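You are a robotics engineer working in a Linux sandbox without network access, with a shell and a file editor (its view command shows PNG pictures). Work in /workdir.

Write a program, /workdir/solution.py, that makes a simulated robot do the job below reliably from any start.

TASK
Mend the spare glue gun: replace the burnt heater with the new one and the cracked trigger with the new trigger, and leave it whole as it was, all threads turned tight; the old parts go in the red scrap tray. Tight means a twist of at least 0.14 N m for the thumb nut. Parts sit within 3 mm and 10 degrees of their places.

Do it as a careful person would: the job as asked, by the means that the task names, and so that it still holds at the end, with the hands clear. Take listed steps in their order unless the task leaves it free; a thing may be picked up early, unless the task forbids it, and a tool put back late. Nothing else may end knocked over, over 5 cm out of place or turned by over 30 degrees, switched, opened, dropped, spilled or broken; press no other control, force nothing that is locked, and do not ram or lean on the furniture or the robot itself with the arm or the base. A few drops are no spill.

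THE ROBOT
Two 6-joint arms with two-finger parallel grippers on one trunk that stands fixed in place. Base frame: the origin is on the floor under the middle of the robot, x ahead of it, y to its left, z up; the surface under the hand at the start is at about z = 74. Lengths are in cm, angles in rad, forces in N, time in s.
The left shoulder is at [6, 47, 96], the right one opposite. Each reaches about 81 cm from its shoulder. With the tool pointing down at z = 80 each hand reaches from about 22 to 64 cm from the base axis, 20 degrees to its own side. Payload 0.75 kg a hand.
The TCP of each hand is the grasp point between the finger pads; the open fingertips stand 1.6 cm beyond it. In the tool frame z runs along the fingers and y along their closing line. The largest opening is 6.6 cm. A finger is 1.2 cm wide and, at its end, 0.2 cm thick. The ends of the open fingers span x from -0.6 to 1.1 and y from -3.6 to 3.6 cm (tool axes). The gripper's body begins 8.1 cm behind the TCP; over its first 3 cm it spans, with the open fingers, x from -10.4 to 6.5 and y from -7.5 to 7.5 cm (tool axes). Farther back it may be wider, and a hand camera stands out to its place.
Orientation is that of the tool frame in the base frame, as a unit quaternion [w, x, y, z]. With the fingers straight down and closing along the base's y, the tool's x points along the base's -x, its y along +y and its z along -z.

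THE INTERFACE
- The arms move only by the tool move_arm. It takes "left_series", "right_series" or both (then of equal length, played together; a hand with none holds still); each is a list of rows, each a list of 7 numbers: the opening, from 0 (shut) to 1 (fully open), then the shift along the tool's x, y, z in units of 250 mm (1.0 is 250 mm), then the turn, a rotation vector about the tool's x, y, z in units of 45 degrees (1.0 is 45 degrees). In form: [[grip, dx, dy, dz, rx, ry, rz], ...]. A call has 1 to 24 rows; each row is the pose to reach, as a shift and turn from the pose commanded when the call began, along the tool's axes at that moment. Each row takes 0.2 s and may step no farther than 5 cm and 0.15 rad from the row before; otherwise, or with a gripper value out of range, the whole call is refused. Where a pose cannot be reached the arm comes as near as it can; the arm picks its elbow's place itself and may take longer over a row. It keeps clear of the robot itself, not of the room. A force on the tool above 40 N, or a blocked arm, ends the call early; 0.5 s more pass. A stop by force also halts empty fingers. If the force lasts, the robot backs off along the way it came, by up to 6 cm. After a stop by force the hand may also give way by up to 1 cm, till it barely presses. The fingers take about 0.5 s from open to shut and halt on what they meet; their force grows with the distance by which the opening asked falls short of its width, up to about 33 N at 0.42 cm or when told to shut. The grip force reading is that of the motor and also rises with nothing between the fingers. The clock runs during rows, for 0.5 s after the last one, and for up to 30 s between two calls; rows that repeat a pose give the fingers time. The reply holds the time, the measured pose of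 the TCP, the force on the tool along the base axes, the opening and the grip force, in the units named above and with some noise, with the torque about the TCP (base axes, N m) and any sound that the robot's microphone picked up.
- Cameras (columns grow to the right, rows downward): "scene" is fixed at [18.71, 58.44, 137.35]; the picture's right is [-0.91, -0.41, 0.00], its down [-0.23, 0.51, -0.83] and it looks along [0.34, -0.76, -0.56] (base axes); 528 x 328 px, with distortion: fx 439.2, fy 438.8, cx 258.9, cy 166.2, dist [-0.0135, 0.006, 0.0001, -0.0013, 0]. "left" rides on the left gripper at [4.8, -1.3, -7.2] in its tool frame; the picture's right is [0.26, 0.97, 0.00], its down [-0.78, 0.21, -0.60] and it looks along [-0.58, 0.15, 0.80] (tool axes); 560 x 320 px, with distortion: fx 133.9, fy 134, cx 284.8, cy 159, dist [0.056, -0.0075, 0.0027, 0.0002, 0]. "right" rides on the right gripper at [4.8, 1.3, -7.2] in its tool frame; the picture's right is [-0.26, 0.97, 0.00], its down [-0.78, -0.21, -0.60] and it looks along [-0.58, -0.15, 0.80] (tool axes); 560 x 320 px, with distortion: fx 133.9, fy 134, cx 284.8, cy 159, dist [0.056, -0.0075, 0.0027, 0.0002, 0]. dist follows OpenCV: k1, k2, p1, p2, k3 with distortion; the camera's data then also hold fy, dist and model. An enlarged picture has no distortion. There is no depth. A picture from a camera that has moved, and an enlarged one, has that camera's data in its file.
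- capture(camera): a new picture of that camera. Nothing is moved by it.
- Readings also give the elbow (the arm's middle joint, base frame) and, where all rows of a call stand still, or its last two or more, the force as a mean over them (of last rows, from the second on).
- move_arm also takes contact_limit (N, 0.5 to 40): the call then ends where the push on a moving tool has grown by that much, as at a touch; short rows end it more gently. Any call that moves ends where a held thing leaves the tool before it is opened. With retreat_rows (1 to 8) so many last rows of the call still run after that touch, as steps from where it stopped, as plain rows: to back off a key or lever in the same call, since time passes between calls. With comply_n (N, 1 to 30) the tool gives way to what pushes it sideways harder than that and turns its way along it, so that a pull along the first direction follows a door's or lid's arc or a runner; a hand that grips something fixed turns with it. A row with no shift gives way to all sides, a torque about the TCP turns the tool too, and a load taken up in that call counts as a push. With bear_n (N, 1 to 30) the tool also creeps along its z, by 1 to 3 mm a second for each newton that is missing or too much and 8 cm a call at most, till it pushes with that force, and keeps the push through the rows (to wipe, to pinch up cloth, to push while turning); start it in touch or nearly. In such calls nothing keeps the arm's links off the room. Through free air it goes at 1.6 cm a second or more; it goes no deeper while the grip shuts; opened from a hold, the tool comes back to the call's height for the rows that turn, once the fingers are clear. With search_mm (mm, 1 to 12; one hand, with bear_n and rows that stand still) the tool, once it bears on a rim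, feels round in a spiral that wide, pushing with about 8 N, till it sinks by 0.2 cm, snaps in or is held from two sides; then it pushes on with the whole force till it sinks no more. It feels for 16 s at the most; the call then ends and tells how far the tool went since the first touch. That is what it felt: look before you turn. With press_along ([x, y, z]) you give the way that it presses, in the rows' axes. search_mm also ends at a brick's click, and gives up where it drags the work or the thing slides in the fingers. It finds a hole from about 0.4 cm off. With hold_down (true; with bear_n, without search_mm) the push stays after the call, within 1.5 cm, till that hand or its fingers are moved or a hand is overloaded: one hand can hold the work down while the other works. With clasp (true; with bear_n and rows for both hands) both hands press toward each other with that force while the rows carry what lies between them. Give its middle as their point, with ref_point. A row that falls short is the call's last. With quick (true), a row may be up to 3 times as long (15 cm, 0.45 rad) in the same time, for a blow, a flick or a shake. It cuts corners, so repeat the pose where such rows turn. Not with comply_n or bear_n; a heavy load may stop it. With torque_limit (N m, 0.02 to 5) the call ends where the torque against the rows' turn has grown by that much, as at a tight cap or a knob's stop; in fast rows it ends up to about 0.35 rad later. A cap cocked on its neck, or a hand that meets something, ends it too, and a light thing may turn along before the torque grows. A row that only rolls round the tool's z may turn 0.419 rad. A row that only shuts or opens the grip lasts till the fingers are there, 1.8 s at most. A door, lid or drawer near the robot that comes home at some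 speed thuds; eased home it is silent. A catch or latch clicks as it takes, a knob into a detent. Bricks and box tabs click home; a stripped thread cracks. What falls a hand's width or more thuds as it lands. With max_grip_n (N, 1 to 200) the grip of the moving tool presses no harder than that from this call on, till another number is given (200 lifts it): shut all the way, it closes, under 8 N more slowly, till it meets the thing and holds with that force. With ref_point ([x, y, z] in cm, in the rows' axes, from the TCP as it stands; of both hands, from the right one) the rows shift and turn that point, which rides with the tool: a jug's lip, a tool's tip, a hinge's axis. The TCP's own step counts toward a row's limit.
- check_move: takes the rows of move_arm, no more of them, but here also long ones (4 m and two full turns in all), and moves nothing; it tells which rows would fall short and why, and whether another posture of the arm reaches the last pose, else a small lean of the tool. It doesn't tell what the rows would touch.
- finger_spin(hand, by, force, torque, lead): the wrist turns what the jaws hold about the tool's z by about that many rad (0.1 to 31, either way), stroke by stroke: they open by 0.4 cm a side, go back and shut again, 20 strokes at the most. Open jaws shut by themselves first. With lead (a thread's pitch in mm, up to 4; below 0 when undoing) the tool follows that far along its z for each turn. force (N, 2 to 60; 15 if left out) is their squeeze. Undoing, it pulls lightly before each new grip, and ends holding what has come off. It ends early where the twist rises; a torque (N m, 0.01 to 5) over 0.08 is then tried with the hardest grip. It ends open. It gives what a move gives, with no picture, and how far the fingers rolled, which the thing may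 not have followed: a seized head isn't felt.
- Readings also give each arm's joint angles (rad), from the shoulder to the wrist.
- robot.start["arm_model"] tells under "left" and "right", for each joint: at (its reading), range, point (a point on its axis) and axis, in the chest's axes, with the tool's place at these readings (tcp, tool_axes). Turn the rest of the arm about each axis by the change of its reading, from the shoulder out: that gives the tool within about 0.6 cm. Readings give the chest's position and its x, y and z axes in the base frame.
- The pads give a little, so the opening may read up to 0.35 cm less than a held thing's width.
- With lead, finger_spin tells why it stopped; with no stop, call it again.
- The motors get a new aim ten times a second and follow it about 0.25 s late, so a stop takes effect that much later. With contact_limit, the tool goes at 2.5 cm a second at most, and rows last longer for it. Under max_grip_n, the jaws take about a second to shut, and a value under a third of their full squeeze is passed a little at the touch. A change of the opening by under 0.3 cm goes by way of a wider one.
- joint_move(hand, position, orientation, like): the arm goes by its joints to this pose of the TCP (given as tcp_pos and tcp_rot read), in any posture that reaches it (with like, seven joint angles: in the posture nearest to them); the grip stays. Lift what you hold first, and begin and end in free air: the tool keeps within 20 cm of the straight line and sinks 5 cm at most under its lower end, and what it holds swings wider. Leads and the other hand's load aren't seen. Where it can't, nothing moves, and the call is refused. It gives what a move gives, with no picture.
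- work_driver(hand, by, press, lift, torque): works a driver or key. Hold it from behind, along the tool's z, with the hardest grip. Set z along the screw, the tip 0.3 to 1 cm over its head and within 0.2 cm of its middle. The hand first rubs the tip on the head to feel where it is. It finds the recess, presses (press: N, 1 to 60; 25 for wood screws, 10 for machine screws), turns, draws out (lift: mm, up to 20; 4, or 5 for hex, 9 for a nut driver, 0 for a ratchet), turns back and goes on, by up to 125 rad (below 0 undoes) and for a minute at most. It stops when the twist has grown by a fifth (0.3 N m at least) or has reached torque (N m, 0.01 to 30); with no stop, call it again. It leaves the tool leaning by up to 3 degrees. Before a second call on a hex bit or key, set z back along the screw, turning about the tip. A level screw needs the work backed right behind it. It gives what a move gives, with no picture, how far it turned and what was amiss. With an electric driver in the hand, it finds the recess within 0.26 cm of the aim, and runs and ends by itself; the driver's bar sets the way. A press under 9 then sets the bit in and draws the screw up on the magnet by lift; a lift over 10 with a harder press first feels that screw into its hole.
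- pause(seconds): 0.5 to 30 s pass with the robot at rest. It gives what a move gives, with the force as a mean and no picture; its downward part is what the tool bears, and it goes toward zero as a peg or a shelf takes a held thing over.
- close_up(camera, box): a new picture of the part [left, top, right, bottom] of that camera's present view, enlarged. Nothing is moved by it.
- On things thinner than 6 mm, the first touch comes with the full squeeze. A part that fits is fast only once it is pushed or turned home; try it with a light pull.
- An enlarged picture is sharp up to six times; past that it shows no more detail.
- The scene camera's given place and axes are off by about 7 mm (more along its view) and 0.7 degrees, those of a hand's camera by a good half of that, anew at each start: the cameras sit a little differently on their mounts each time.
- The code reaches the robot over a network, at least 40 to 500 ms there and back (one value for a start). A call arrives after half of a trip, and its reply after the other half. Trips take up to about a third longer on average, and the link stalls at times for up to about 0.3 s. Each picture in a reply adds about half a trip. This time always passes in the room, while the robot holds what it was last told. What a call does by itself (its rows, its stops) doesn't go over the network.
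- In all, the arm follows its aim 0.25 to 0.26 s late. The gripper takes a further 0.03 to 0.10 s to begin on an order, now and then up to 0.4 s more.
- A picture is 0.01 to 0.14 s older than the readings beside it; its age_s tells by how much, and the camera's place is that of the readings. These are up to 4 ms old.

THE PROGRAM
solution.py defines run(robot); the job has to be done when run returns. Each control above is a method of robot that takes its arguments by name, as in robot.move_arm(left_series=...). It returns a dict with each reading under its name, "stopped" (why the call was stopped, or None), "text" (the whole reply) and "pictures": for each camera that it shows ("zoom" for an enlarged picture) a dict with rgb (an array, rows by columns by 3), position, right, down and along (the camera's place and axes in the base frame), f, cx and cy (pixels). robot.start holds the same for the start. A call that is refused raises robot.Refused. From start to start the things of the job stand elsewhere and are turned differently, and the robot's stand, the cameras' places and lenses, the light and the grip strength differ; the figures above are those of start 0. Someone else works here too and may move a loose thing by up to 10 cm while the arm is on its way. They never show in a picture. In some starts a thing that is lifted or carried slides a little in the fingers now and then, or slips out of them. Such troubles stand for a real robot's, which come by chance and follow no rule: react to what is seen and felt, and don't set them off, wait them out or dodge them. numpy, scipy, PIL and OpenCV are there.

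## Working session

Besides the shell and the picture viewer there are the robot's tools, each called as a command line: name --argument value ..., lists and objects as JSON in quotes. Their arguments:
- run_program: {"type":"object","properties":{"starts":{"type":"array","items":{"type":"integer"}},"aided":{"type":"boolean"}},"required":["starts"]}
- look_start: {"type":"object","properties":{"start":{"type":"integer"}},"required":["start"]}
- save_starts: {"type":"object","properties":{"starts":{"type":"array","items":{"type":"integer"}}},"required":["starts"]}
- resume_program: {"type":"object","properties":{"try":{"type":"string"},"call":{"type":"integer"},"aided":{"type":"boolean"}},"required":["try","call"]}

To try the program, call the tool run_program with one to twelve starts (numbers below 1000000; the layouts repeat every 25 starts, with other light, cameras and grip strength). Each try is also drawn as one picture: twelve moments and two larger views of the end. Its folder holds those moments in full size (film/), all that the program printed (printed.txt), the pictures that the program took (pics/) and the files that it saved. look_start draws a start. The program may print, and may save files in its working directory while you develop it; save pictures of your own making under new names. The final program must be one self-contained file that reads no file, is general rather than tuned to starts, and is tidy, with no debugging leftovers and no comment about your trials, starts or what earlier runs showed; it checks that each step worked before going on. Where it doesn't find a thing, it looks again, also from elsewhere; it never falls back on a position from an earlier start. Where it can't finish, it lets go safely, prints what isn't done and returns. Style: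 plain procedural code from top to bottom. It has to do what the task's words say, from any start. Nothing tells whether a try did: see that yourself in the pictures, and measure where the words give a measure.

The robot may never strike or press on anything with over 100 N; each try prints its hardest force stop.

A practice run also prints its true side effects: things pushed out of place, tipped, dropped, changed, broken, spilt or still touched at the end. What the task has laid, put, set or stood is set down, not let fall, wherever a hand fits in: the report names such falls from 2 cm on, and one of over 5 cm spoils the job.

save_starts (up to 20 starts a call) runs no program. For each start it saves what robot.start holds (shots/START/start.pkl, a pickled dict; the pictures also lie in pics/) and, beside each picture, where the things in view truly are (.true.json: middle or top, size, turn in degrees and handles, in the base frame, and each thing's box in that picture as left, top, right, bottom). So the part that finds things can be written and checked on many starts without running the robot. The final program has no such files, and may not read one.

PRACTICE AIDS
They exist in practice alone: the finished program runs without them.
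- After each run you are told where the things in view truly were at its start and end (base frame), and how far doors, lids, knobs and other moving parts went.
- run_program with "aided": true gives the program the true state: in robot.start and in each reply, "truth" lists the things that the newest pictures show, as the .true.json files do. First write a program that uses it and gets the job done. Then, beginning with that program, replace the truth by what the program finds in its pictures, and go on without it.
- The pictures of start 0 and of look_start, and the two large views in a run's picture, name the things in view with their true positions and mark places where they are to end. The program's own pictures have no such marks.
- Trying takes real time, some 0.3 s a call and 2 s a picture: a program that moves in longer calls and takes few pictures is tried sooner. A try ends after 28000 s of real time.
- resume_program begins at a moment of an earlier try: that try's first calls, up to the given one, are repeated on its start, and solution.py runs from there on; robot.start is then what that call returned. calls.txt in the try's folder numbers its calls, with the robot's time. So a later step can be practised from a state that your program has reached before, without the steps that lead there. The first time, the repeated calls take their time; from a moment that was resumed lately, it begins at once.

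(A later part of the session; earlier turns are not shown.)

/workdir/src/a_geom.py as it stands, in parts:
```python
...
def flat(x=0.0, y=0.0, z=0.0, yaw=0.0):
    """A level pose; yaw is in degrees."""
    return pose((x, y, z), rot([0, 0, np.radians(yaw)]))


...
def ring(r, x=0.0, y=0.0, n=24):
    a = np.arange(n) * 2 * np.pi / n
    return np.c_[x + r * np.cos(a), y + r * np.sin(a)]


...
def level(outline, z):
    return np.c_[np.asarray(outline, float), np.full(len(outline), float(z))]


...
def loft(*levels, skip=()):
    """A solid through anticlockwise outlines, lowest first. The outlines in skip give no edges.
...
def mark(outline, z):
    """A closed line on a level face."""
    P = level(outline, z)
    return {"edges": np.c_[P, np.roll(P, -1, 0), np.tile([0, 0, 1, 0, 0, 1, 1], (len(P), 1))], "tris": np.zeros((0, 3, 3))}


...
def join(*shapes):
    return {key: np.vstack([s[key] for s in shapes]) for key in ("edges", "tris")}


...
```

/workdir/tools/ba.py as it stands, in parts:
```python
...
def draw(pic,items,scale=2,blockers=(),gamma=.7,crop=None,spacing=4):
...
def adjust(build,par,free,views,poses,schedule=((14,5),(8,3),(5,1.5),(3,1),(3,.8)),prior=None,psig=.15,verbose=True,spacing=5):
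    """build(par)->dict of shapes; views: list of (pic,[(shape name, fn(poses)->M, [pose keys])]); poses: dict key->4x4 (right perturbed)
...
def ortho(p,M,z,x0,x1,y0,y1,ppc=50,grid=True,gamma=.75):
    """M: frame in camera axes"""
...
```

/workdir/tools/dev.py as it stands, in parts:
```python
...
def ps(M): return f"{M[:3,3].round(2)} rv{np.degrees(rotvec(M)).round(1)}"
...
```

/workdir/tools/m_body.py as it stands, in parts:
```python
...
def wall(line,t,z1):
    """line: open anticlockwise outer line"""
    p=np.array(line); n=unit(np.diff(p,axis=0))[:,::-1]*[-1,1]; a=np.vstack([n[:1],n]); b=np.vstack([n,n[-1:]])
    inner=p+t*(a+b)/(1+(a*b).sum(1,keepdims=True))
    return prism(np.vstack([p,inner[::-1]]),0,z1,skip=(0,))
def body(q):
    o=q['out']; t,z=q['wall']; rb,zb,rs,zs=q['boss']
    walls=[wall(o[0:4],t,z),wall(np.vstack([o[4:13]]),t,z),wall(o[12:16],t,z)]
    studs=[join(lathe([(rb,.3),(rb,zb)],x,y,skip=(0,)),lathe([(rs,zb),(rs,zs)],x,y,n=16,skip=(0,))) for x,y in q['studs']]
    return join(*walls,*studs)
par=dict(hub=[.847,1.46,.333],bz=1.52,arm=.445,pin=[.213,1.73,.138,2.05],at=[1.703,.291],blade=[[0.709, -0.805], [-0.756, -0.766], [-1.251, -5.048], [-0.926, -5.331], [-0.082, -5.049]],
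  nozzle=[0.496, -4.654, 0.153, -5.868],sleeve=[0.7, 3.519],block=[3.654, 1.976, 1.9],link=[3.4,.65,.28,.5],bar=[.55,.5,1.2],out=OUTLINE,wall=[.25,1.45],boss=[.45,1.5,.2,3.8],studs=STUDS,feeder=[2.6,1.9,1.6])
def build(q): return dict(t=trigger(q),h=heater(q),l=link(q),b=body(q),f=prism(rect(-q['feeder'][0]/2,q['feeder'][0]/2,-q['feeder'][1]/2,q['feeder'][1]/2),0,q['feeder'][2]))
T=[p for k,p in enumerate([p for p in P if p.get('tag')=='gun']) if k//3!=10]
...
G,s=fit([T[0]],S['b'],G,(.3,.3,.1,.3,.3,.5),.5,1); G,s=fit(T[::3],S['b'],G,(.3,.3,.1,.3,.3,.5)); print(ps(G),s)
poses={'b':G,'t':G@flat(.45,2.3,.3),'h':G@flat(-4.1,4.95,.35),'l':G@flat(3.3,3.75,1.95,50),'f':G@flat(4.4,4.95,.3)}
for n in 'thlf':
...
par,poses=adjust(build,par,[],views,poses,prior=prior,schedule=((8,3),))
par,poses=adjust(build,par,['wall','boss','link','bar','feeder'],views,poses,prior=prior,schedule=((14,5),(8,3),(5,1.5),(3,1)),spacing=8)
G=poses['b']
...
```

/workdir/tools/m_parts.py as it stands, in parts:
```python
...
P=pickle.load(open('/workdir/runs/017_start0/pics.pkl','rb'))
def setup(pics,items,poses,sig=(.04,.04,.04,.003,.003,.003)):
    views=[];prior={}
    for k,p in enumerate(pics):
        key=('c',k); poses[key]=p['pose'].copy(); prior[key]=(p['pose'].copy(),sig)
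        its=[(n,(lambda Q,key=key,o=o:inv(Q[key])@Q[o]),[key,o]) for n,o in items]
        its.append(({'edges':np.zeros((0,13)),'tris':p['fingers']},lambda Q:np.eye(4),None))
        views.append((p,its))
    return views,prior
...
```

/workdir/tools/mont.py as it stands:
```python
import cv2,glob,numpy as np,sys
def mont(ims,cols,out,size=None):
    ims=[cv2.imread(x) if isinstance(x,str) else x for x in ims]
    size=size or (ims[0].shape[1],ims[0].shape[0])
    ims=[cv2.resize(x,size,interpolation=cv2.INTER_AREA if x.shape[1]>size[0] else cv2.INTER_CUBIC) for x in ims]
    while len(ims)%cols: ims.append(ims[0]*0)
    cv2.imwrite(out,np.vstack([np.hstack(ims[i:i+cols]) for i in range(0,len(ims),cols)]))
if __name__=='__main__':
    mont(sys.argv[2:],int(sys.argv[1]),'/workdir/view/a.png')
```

View /workdir/view/a.png

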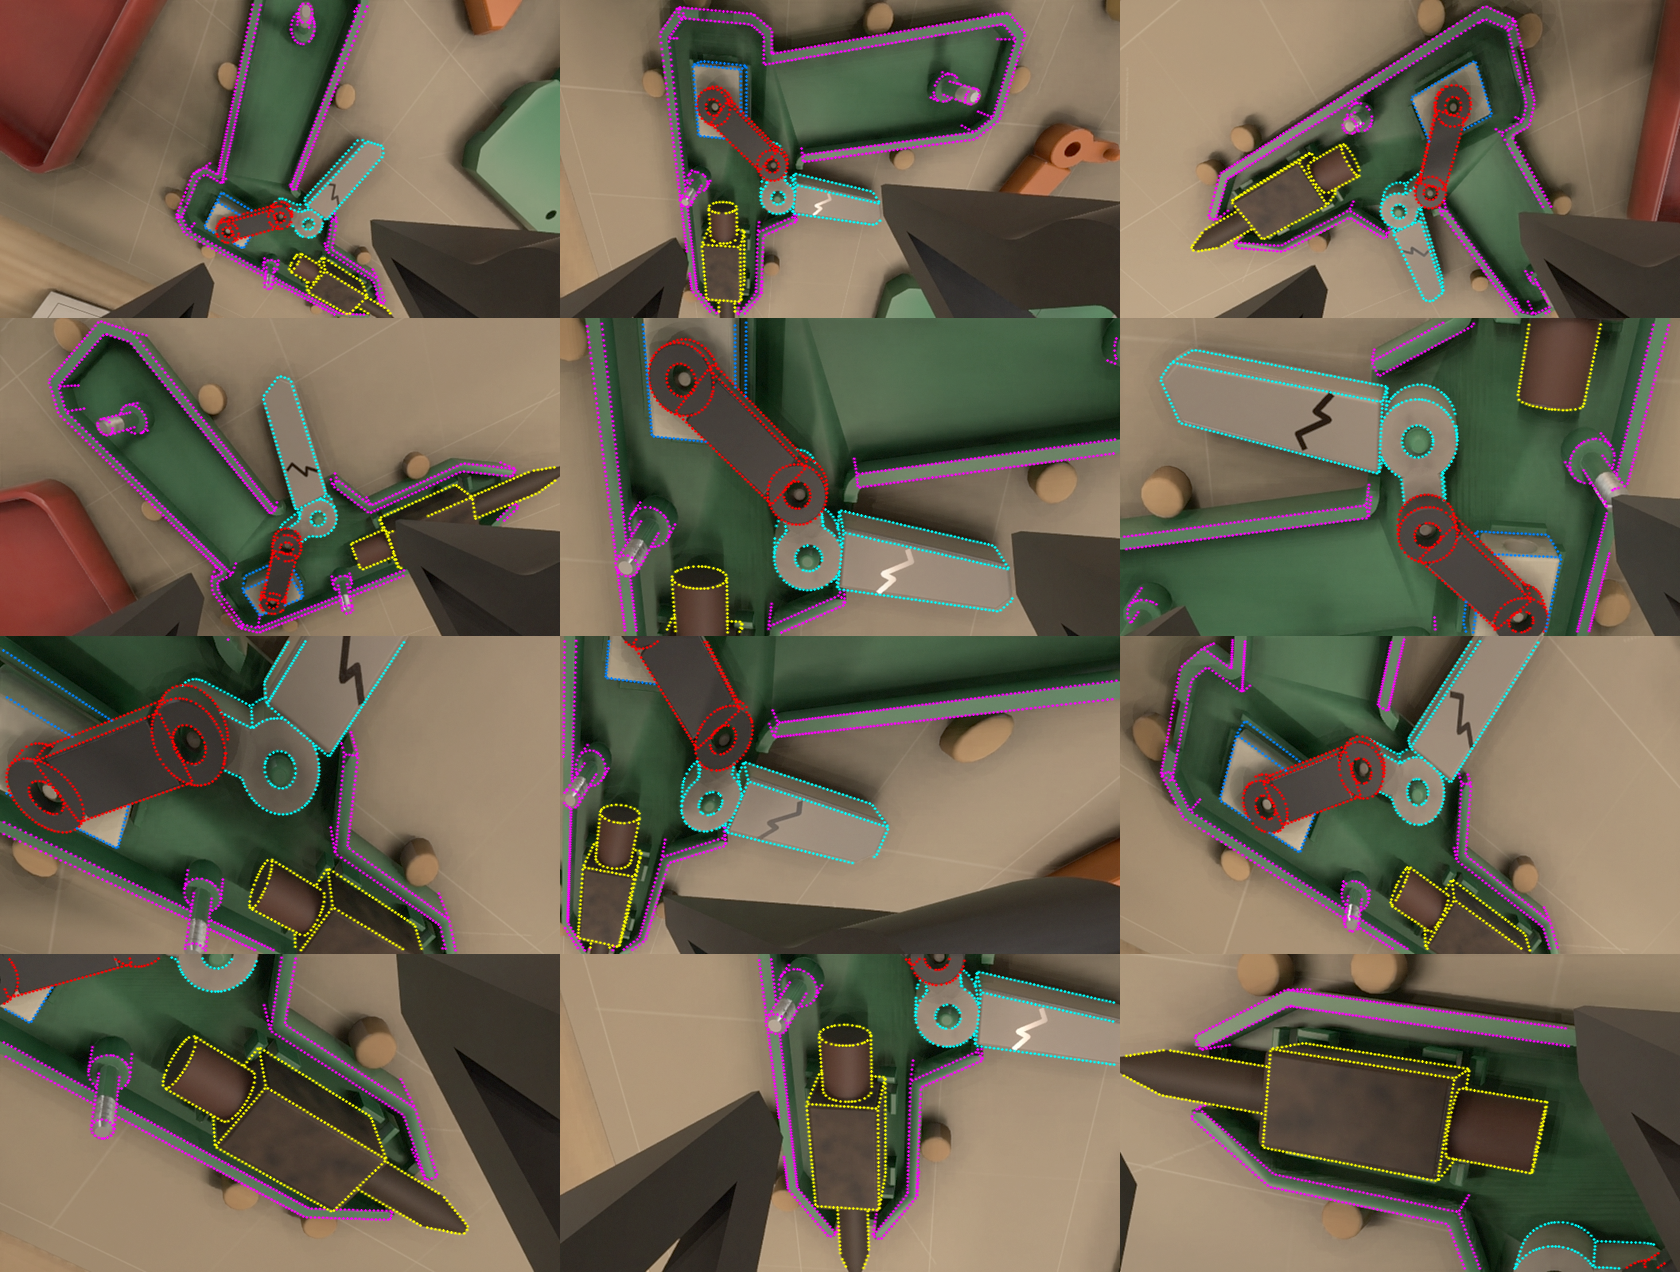

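```bash
cd /workdir && cat > /tmp/e.py <<'E'
s=open('/workdir/tools/m_body.py').read()
s=s.replace("wall=[.25,1.45],boss=[.45,1.5,.2,3.8]","wall=[.3,1.3],boss=[.5,1.25,.24,3.6],ends=[1.7,1.13]")
s=s.replace("wall(np.vstack([o[4:13]]),t,z),wall(o[12:16],t,z)","wall(np.vstack([q['ends'],o[4:13]]),t,1.3),wall(o[12:16],t,1.3)").replace("wall(o[0:4],t,z)","wall(o[0:4],t,1.3)")
s=s.replace("link=[3.4,.65,.28,.5],bar=[.55,.5,1.2]","link=[3.2,.65,.29,.7],bar=[.55,.7,1.0]").replace("G@flat(3.3,3.75,1.95,50)","G@flat(3.21,3.74,1.8,50)").replace("feeder=[2.6,1.9,1.6]","feeder=[2.6,1.9,1.45]")
s=s.replace("['wall','boss','link','bar','feeder']","['wall','boss','link','feeder','ends','out','hub','at','blade','bz','arm']")
s+='''
ims=[]
for k,z in ((2,1.3),(5,1.3),(26,1.3),(8,1.3)):
    p=T[k]; ims.append(ortho(p,inv(poses[('c',k)])@G,z,-9,1,2,8,80))
mont(ims,2,'/workdir/view/b.png')
'''
open('/workdir/tools/m_body.py','w').write(s)
E
python3 /tmp/e.py; python3 tools/m_body.py
```

```text
[43.61 -1.2  74.92] rv[  0.1   0.2 -90.5] 0.6637247408534703
t [0.46 2.24 0.38] rv[2.6 0.3 0.9] 0.5678053476255212
h [-3.98  4.95  0.38] rv[-1.   0.2 -0. ] 0.6056748551884251
l [3.23 3.73 1.87] rv[-0.5  1.7 49.7] 0.5346829239002783
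f [4.32 4.95 0.25] rv[ 2.  -2.   2.9] 0.5304550448983933
reach 8 n 25771 vote 0.90 rms 0.88
reach 14 n 16091 vote 0.94 rms 1.07
reach 8 n 16214 vote 0.92 rms 0.78
reach 5 n 16204 vote 0.86 rms 0.55
reach 3 n 16100 vote 0.80 rms 0.44
  wall=[0.31, 1.3], #sd 0.150
  boss=[0.498, 1.322, 0.247, 3.714], #sd 0.013
  link=[3.196, 0.652, 0.294, 0.705], #sd 0.009
  feeder=[2.621, 1.818, 1.31], #sd 0.021
  ends=[1.724, 1.156], #sd 0.007
  out=[[-8.014, 4.06], [-5.947, 2.845], [-1.899, 2.841], [-0.927, 1.116], [2.115, 1.096], [3.665, -6.462], [4.481, -7.166], [7.477, -6.754], [7.965, -5.838], [6.104, 2.789], [6.862, 2.884], [7.256, 3.546], [7.256, 6.366], [6.45, 7.158], [-5.971, 7.058], [-8.025, 5.813]], #sd 0.030
  hub=[0.857, 1.322, 0.331], #sd 0.013
  at=[1.711, 0.293], #sd 0.028
  blade=[[0.78, -0.778], [-0.794, -0.783], [-1.322, -5.013], [-0.908, -5.39], [-0.043, -5.066]], #sd 0.087
  bz=1.258, #sd 0.013
  arm=0.448, #sd 0.003
t [0.46 2.28 0.44] rv[ 2.8 -0.4  1.3]
h [-3.98  4.97  0.37] rv[-0.2  0.2  0.2]
l [3.21 3.77 1.84] rv[-0.5  1.3 49.9]
f [4.26 4.96 0.34] rv[-0.  -0.5  0.2]
```

View /workdir/view/b.png

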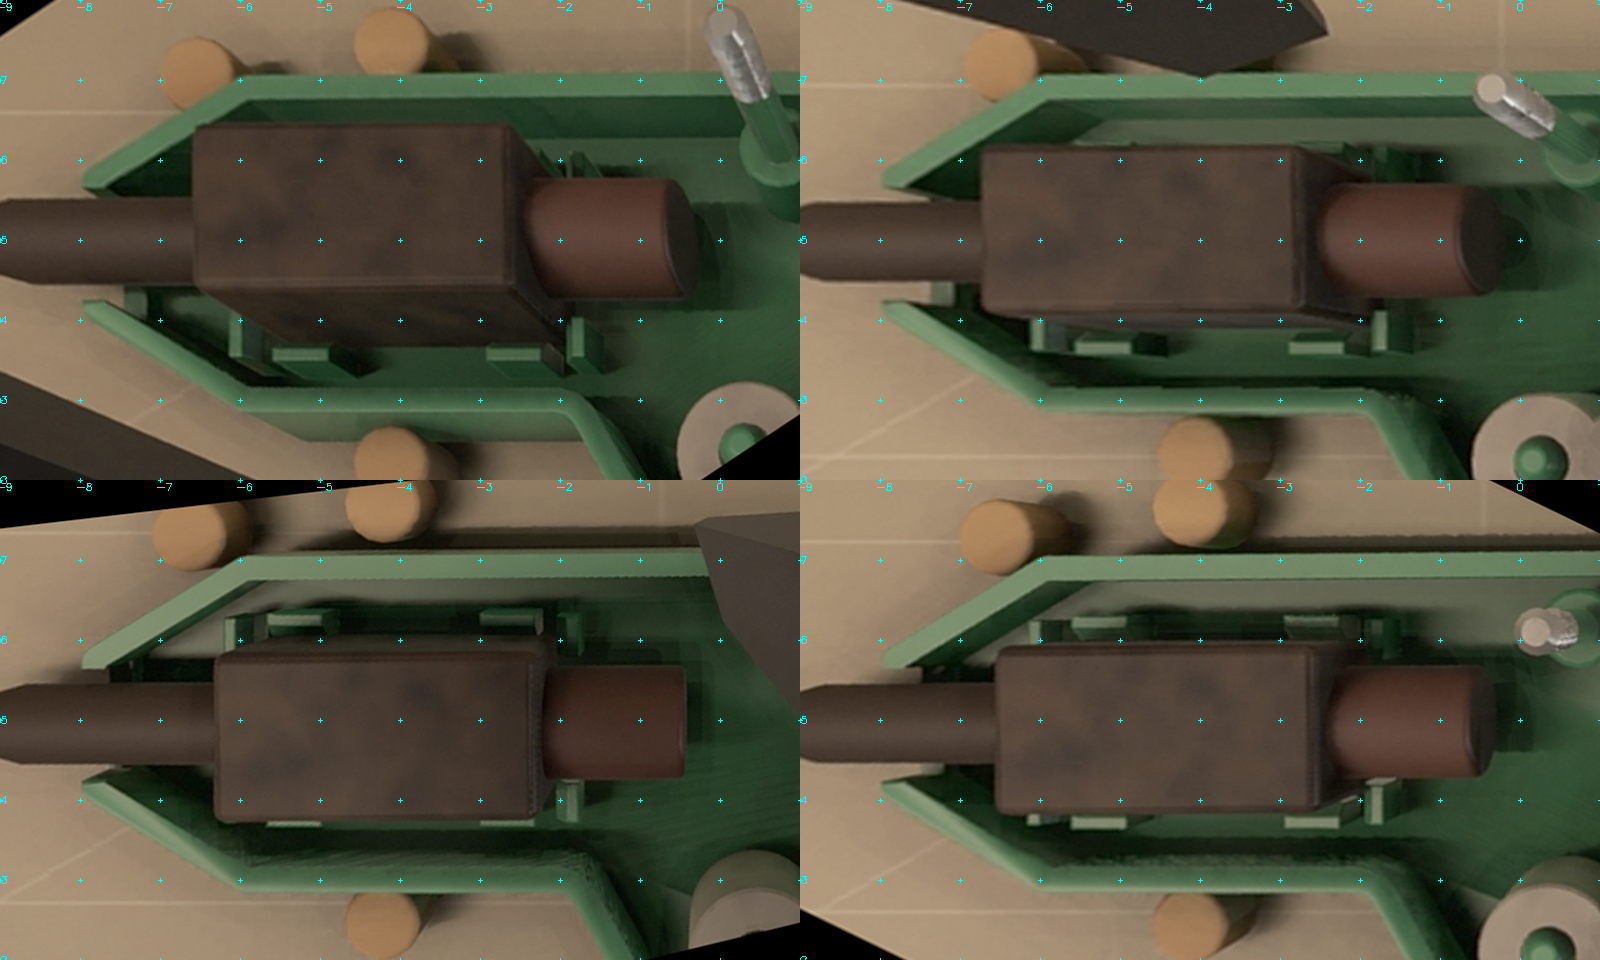

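```bash
cd /workdir && python3 - <<'E'
import json,glob,collections,pickle,numpy as np
np.set_printoptions(suppress=True,precision=2,linewidth=170)
c=collections.Counter()
for s in range(25):
    T={}
    for f in glob.glob(f'shots/{s}/pics/*.true.json'):
        d=json.load(open(f))
        for t in (d if isinstance(d,list) else d['things']):
            if 'centre' in t: T[t['name']]=t
    c.update(T.keys())
    f=lambda n:(f"({T[n]['centre'][0]:.0f},{T[n]['centre'][1]:.0f},{T[n]['foot_top_z'][0]:.1f})y{T[n]['yaw']:.0f}"+(f"t{T[n]['tilt']}" if T[n]['tilt'] else '')) if n in T else '-'
    print(s,'G',f('glue gun body'),'H',f('new heater'),'T',f('new trigger'),'tray',f('red scrap tray'),'L',f('glue gun leaflet'),[ (n,T[n]['centre']) for n in T if n not in ('glue gun body','new heater','new trigger','red scrap tray','glue gun leaflet','thumb nut','glue gun cover','burnt heater','cracked trigger','beige project board','stick feeder','trigger link')])
st=pickle.load(open('shots/0/start.pkl','rb')); print(np.array(st['arm_model']['right']['range']), np.array(st['arm_model']['right']['point']))
E
python3 - <<'E'
import sys; sys.path.insert(0,'/workdir/tools')
from mont import *
mont([f for s in (1,4,8,9,11,12,14,20,23) for f in glob.glob(f'/workdir/shots/{s}/pics/*scene.png')],3,'/workdir/view/a.png')
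E
```

```text
0 G (43,-1,75.2)y-90 H (50,-33,75.2)y-21 T (32,-2,75.2)y169 tray (43,-19,75.2)y-105 L (70,7,74.0)y-85 []
1 G (43,-1,75.2)y-90 H (52,-21,75.2)y36 T (54,-3,75.2)y-179 tray (36,-23,75.2)y-26 L - []
2 G (43,-1,75.2)y-90 H (52,-28,75.2)y6 T (50,-35,75.2)y-57 tray (36,-19,75.2)y-23 L (71,-7,74.0)y-89 []
3 G (43,-1,75.2)y-90 H (31,-11,75.2)y89 T (53,-18,75.2)y135 tray (34,-28,75.2)y-90 L (72,4,74.0)y-82 []
4 G (43,-6,75.2)y-90 H (47,-28,75.2)y-101 T (48,-40,75.2)y5 tray (36,-30,75.2)y-101 L (72,-7,74.0)y-98 []
5 G (48,-6,75.2)y-90 H (60,-25,75.2)y92 T (49,-19,75.2)y-29 tray (36,-24,75.2)y-94 L - []
6 G (43,-6,75.2)y-90 H (46,-31,75.2)y-175 T (46,-20,75.2)y-72 tray (34,-34,75.2)y-90 L (73,-9,74.0)y-99 []
7 G (43,-1,75.2)y-90 H (52,-23,75.2)y51 T (37,-15,75.2)y-34 tray (34,-28,75.2)y-90 L (71,4,74.0)y-82 []
8 G (43,-1,75.2)y-90 H (37,-14,75.2)y45 T (58,-28,73.5)y-91t90 tray (34,-28,75.2)y-90 L (72,1,74.0)y-89 []
9 G (38,9,75.2)y-45 H (52,3,75.2)y115 T (45,-4,75.2)y-157 tray (62,-10,75.2)y-76 L (65,21,74.0)y-43 []
10 G (43,-1,75.2)y-90 H (52,-20,75.2)y34 T (32,-14,75.2)y-100 tray (34,-28,75.2)y-90 L (72,-1,74.0)y-91 []
11 G (33,-6,75.2)y-90 H (43,-12,75.2)y80 T (48,-36,74.0)y6 tray (33,-29,75.2)y166 L (60,5,74.0)y-91 []
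12 G (43,-1,75.2)y-90 H (46,-21,75.2)y-109 T (58,-29,73.8)y-172t28 tray (33,-24,75.2)y-100 L (72,0,74.0)y-81 []
13 G (43,-1,75.2)y-90 H (32,-11,75.2)y-83 T (54,6,75.2)y-175 tray (34,-28,75.2)y-90 L (72,-3,74.0)y-88 []
14 G (38,-1,75.2)y-90 H (46,-34,75.2)y179 T (50,-28,75.2)y-171 tray (34,-20,75.2)y-75 L (66,-6,74.0)y-99 []
15 G (43,-1,75.2)y-90 H (50,-16,75.2)y-105 T (31,-17,75.2)y108 tray (34,-28,75.2)y-90 L - []
16 G (43,-1,75.2)y-90 H (54,-21,75.2)y-64 T (50,-32,75.2)y-96 tray (34,-28,75.2)y-90 L (71,1,74.0)y-83 []
17 G (43,-6,75.2)y-90 H (43,-17,75.2)y1 T (51,-27,75.2)y-115 tray (34,-34,75.2)y-90 L - []
18 G (43,-1,75.2)y-90 H (53,-33,75.2)y-170 T (47,-27,75.2)y85 tray (34,-28,75.2)y-90 L (70,7,74.0)y-84 []
19 G (43,-1,75.2)y-90 H (44,-31,75.2)y107 T (48,-14,75.2)y176 tray (34,-28,75.2)y-90 L (73,-6,74.0)y-89 []
20 G (43,-1,75.2)y-90 H (59,-29,73.5)y138t30 T (48,-14,75.2)y-55 tray (34,-28,75.2)y-90 L - []
21 G (43,-1,75.2)y-90 H (30,-7,75.2)y-115 T (43,-16,75.2)y11 tray (34,-28,75.2)y-90 L (73,-6,74.0)y-85 []
22 G (43,-1,75.2)y-90 H (33,-12,75.2)y178 T (50,-28,75.2)y82 tray (34,-28,75.2)y-90 L (72,-6,74.0)y-85 []
23 G (43,-1,75.2)y-90 H (51,-31,75.2)y81 T (42,-14,75.2)y85 tray (34,-28,75.2)y-90 L (70,-4,74.0)y-88 []
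24 G (43,-1,75.2)y-90 H (53,-20,75.2)y-100 T (31,-10,75.2)y-67 tray (34,-28,75.2)y-90 L (69,-11,74.0)y-91 []
[[-3.05  3.05]
 [-1.82  1.22]
 [ 0.    0.  ]
 [ 0.03  3.11]
 [-3.05  3.05]
 [-1.83  2.2 ]
 [-3.05  3.05]] [[  6.   -47.    -4.8 ]
 [  6.   -47.     0.  ]
 [  6.   -47.     0.  ]
 [ 11.99 -39.81  29.12]
 [ 24.75 -24.47  30.43]
 [ 31.13 -16.8   31.09]
 [ 31.04 -16.92  20.62]]
```

View /workdir/view/a.png

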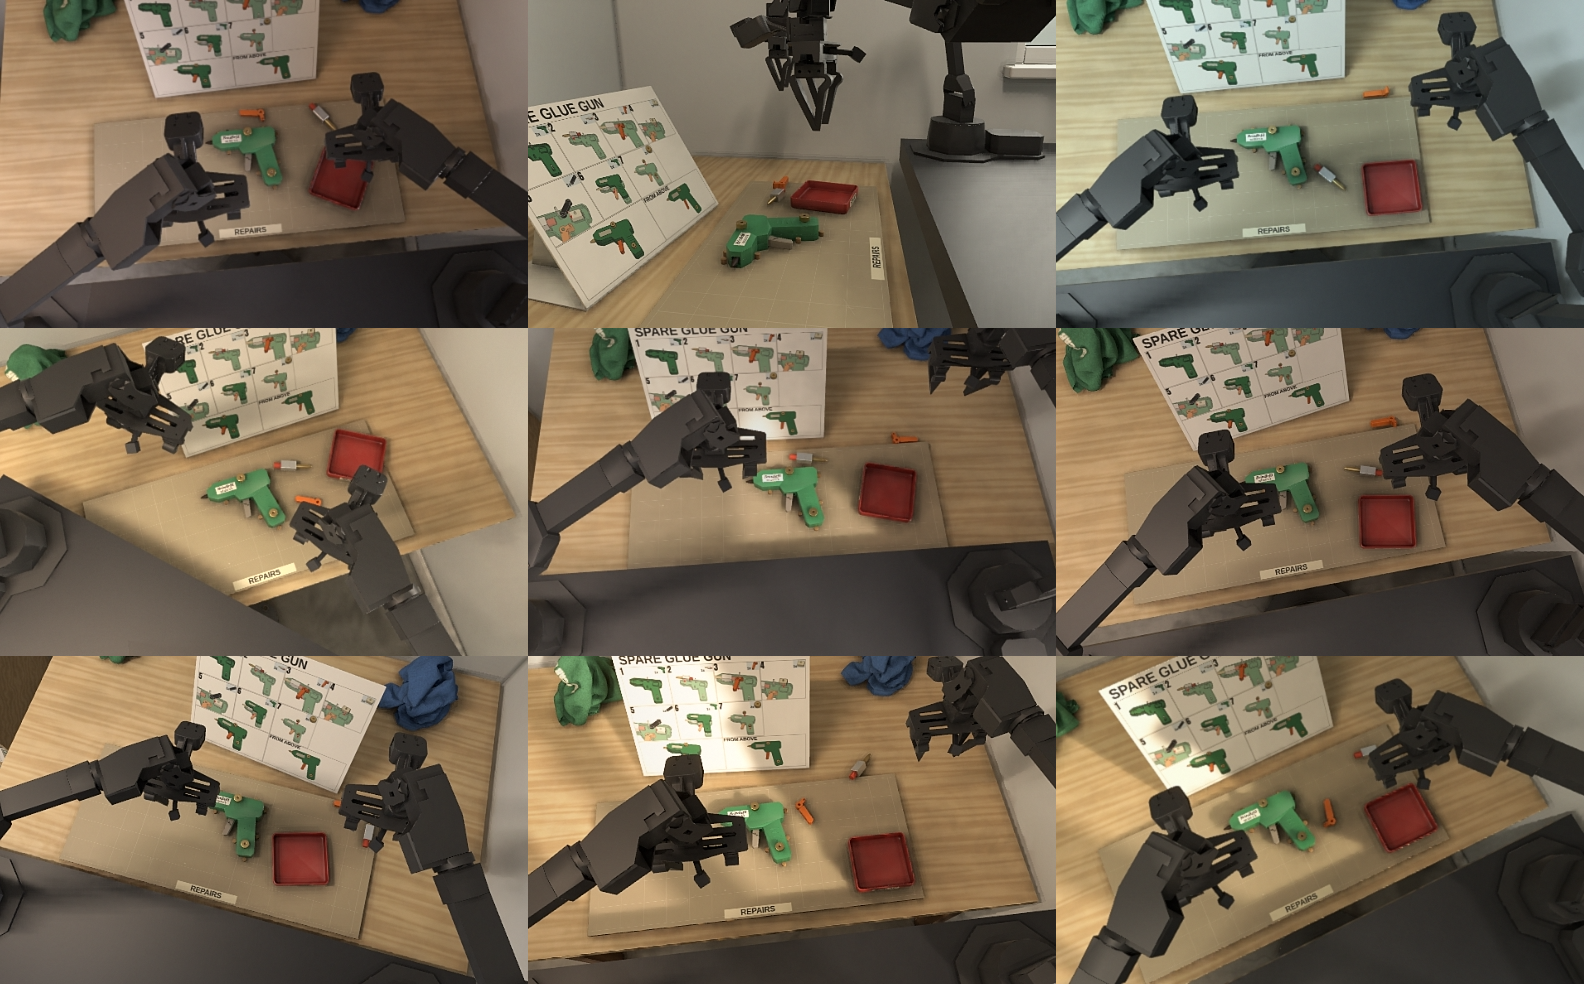

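```bash
cd /workdir && cat > /tmp/v3.py <<'E'
__name__='x'
exec(open('/workdir/tools/m_parts.py').read())
def rounded(a,b,r,n=4):
    s=np.linspace(0,np.pi/2,n+1)
    return np.vstack([np.array([sx*(a-r),sy*(b-r)])+r*np.c_[np.cos(s+k*np.pi/2),np.sin(s+k*np.pi/2)] for k,(sx,sy) in enumerate(((1,1),(-1,1),(-1,-1),(1,-1)))])
def tray(q):
    a,b,r,h=q['o']; t=q['t']; a0,b0=q['b']
    return join(loft(level(rounded(a0,b0,r),0),level(rounded(a,b,r),h)),mark(rounded(a-t,b-t,r-.2),h+.01))
T=[p for p in P if p.get('tag')=='tray']
par=dict(o=[6.5,6.25,1.,2.5],t=.4,b=[6.3,6.05]); build=lambda q:dict(t=tray(q))
g,s=fit([T[0]],tray(par),flat(43.7,-19.3,74.99,-105),(.5,.5,.2,1,1,5),1.,6); print(s)
poses={'t':g}; views,prior=setup(T,[('t','t')],poses); prior['t']=(g.copy(),[1,1,.1,.01,.01,.05])
par,poses=adjust(build,par,['o','t','b'],views,poses,prior=prior,schedule=((10,4),(8,3),(5,1.5),(3,1)))
print(ps(poses['t']))
ims=[draw(p,[(build(par)[n] if isinstance(n,str) else n,fn(poses)) for n,fn,_ in it],1,spacing=9) for p,it in views]
gam=lambda p:(255*(p['rgb'][:,:,::-1]/255.)**.75).astype('u1')
G=pickle.load(open('/workdir/runs/017_start0/ck_seen.pkl','rb'))['gun']
cov=join(COVER,*[mark(ring(.33,*s),2.9) for s in STUDS])
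ims+=[gam(P[0]),gam(P[1]),cv2.resize(ortho(P[0],inv(P[0]['pose'])@G,2.9,-1,2.5,5.15,7.15,160),(560,318))]
mont(ims,3,'/workdir/view/a.png')
E
python3 /tmp/v3.py
```

```text
0.7124525888340137
reach 10 n 957 vote 0.97 rms 0.75
reach 8 n 957 vote 0.97 rms 0.68
reach 5 n 958 vote 0.92 rms 0.45
reach 3 n 957 vote 0.89 rms 0.28
  o=[6.503, 6.256, 1.003, 2.502], #sd 0.113
  t=0.242, #sd 0.005
  b=[6.3, 6.05], #sd 0.150
[ 43.52 -19.22  74.9 ] rv[  -0.2    0.8 -106. ]
```

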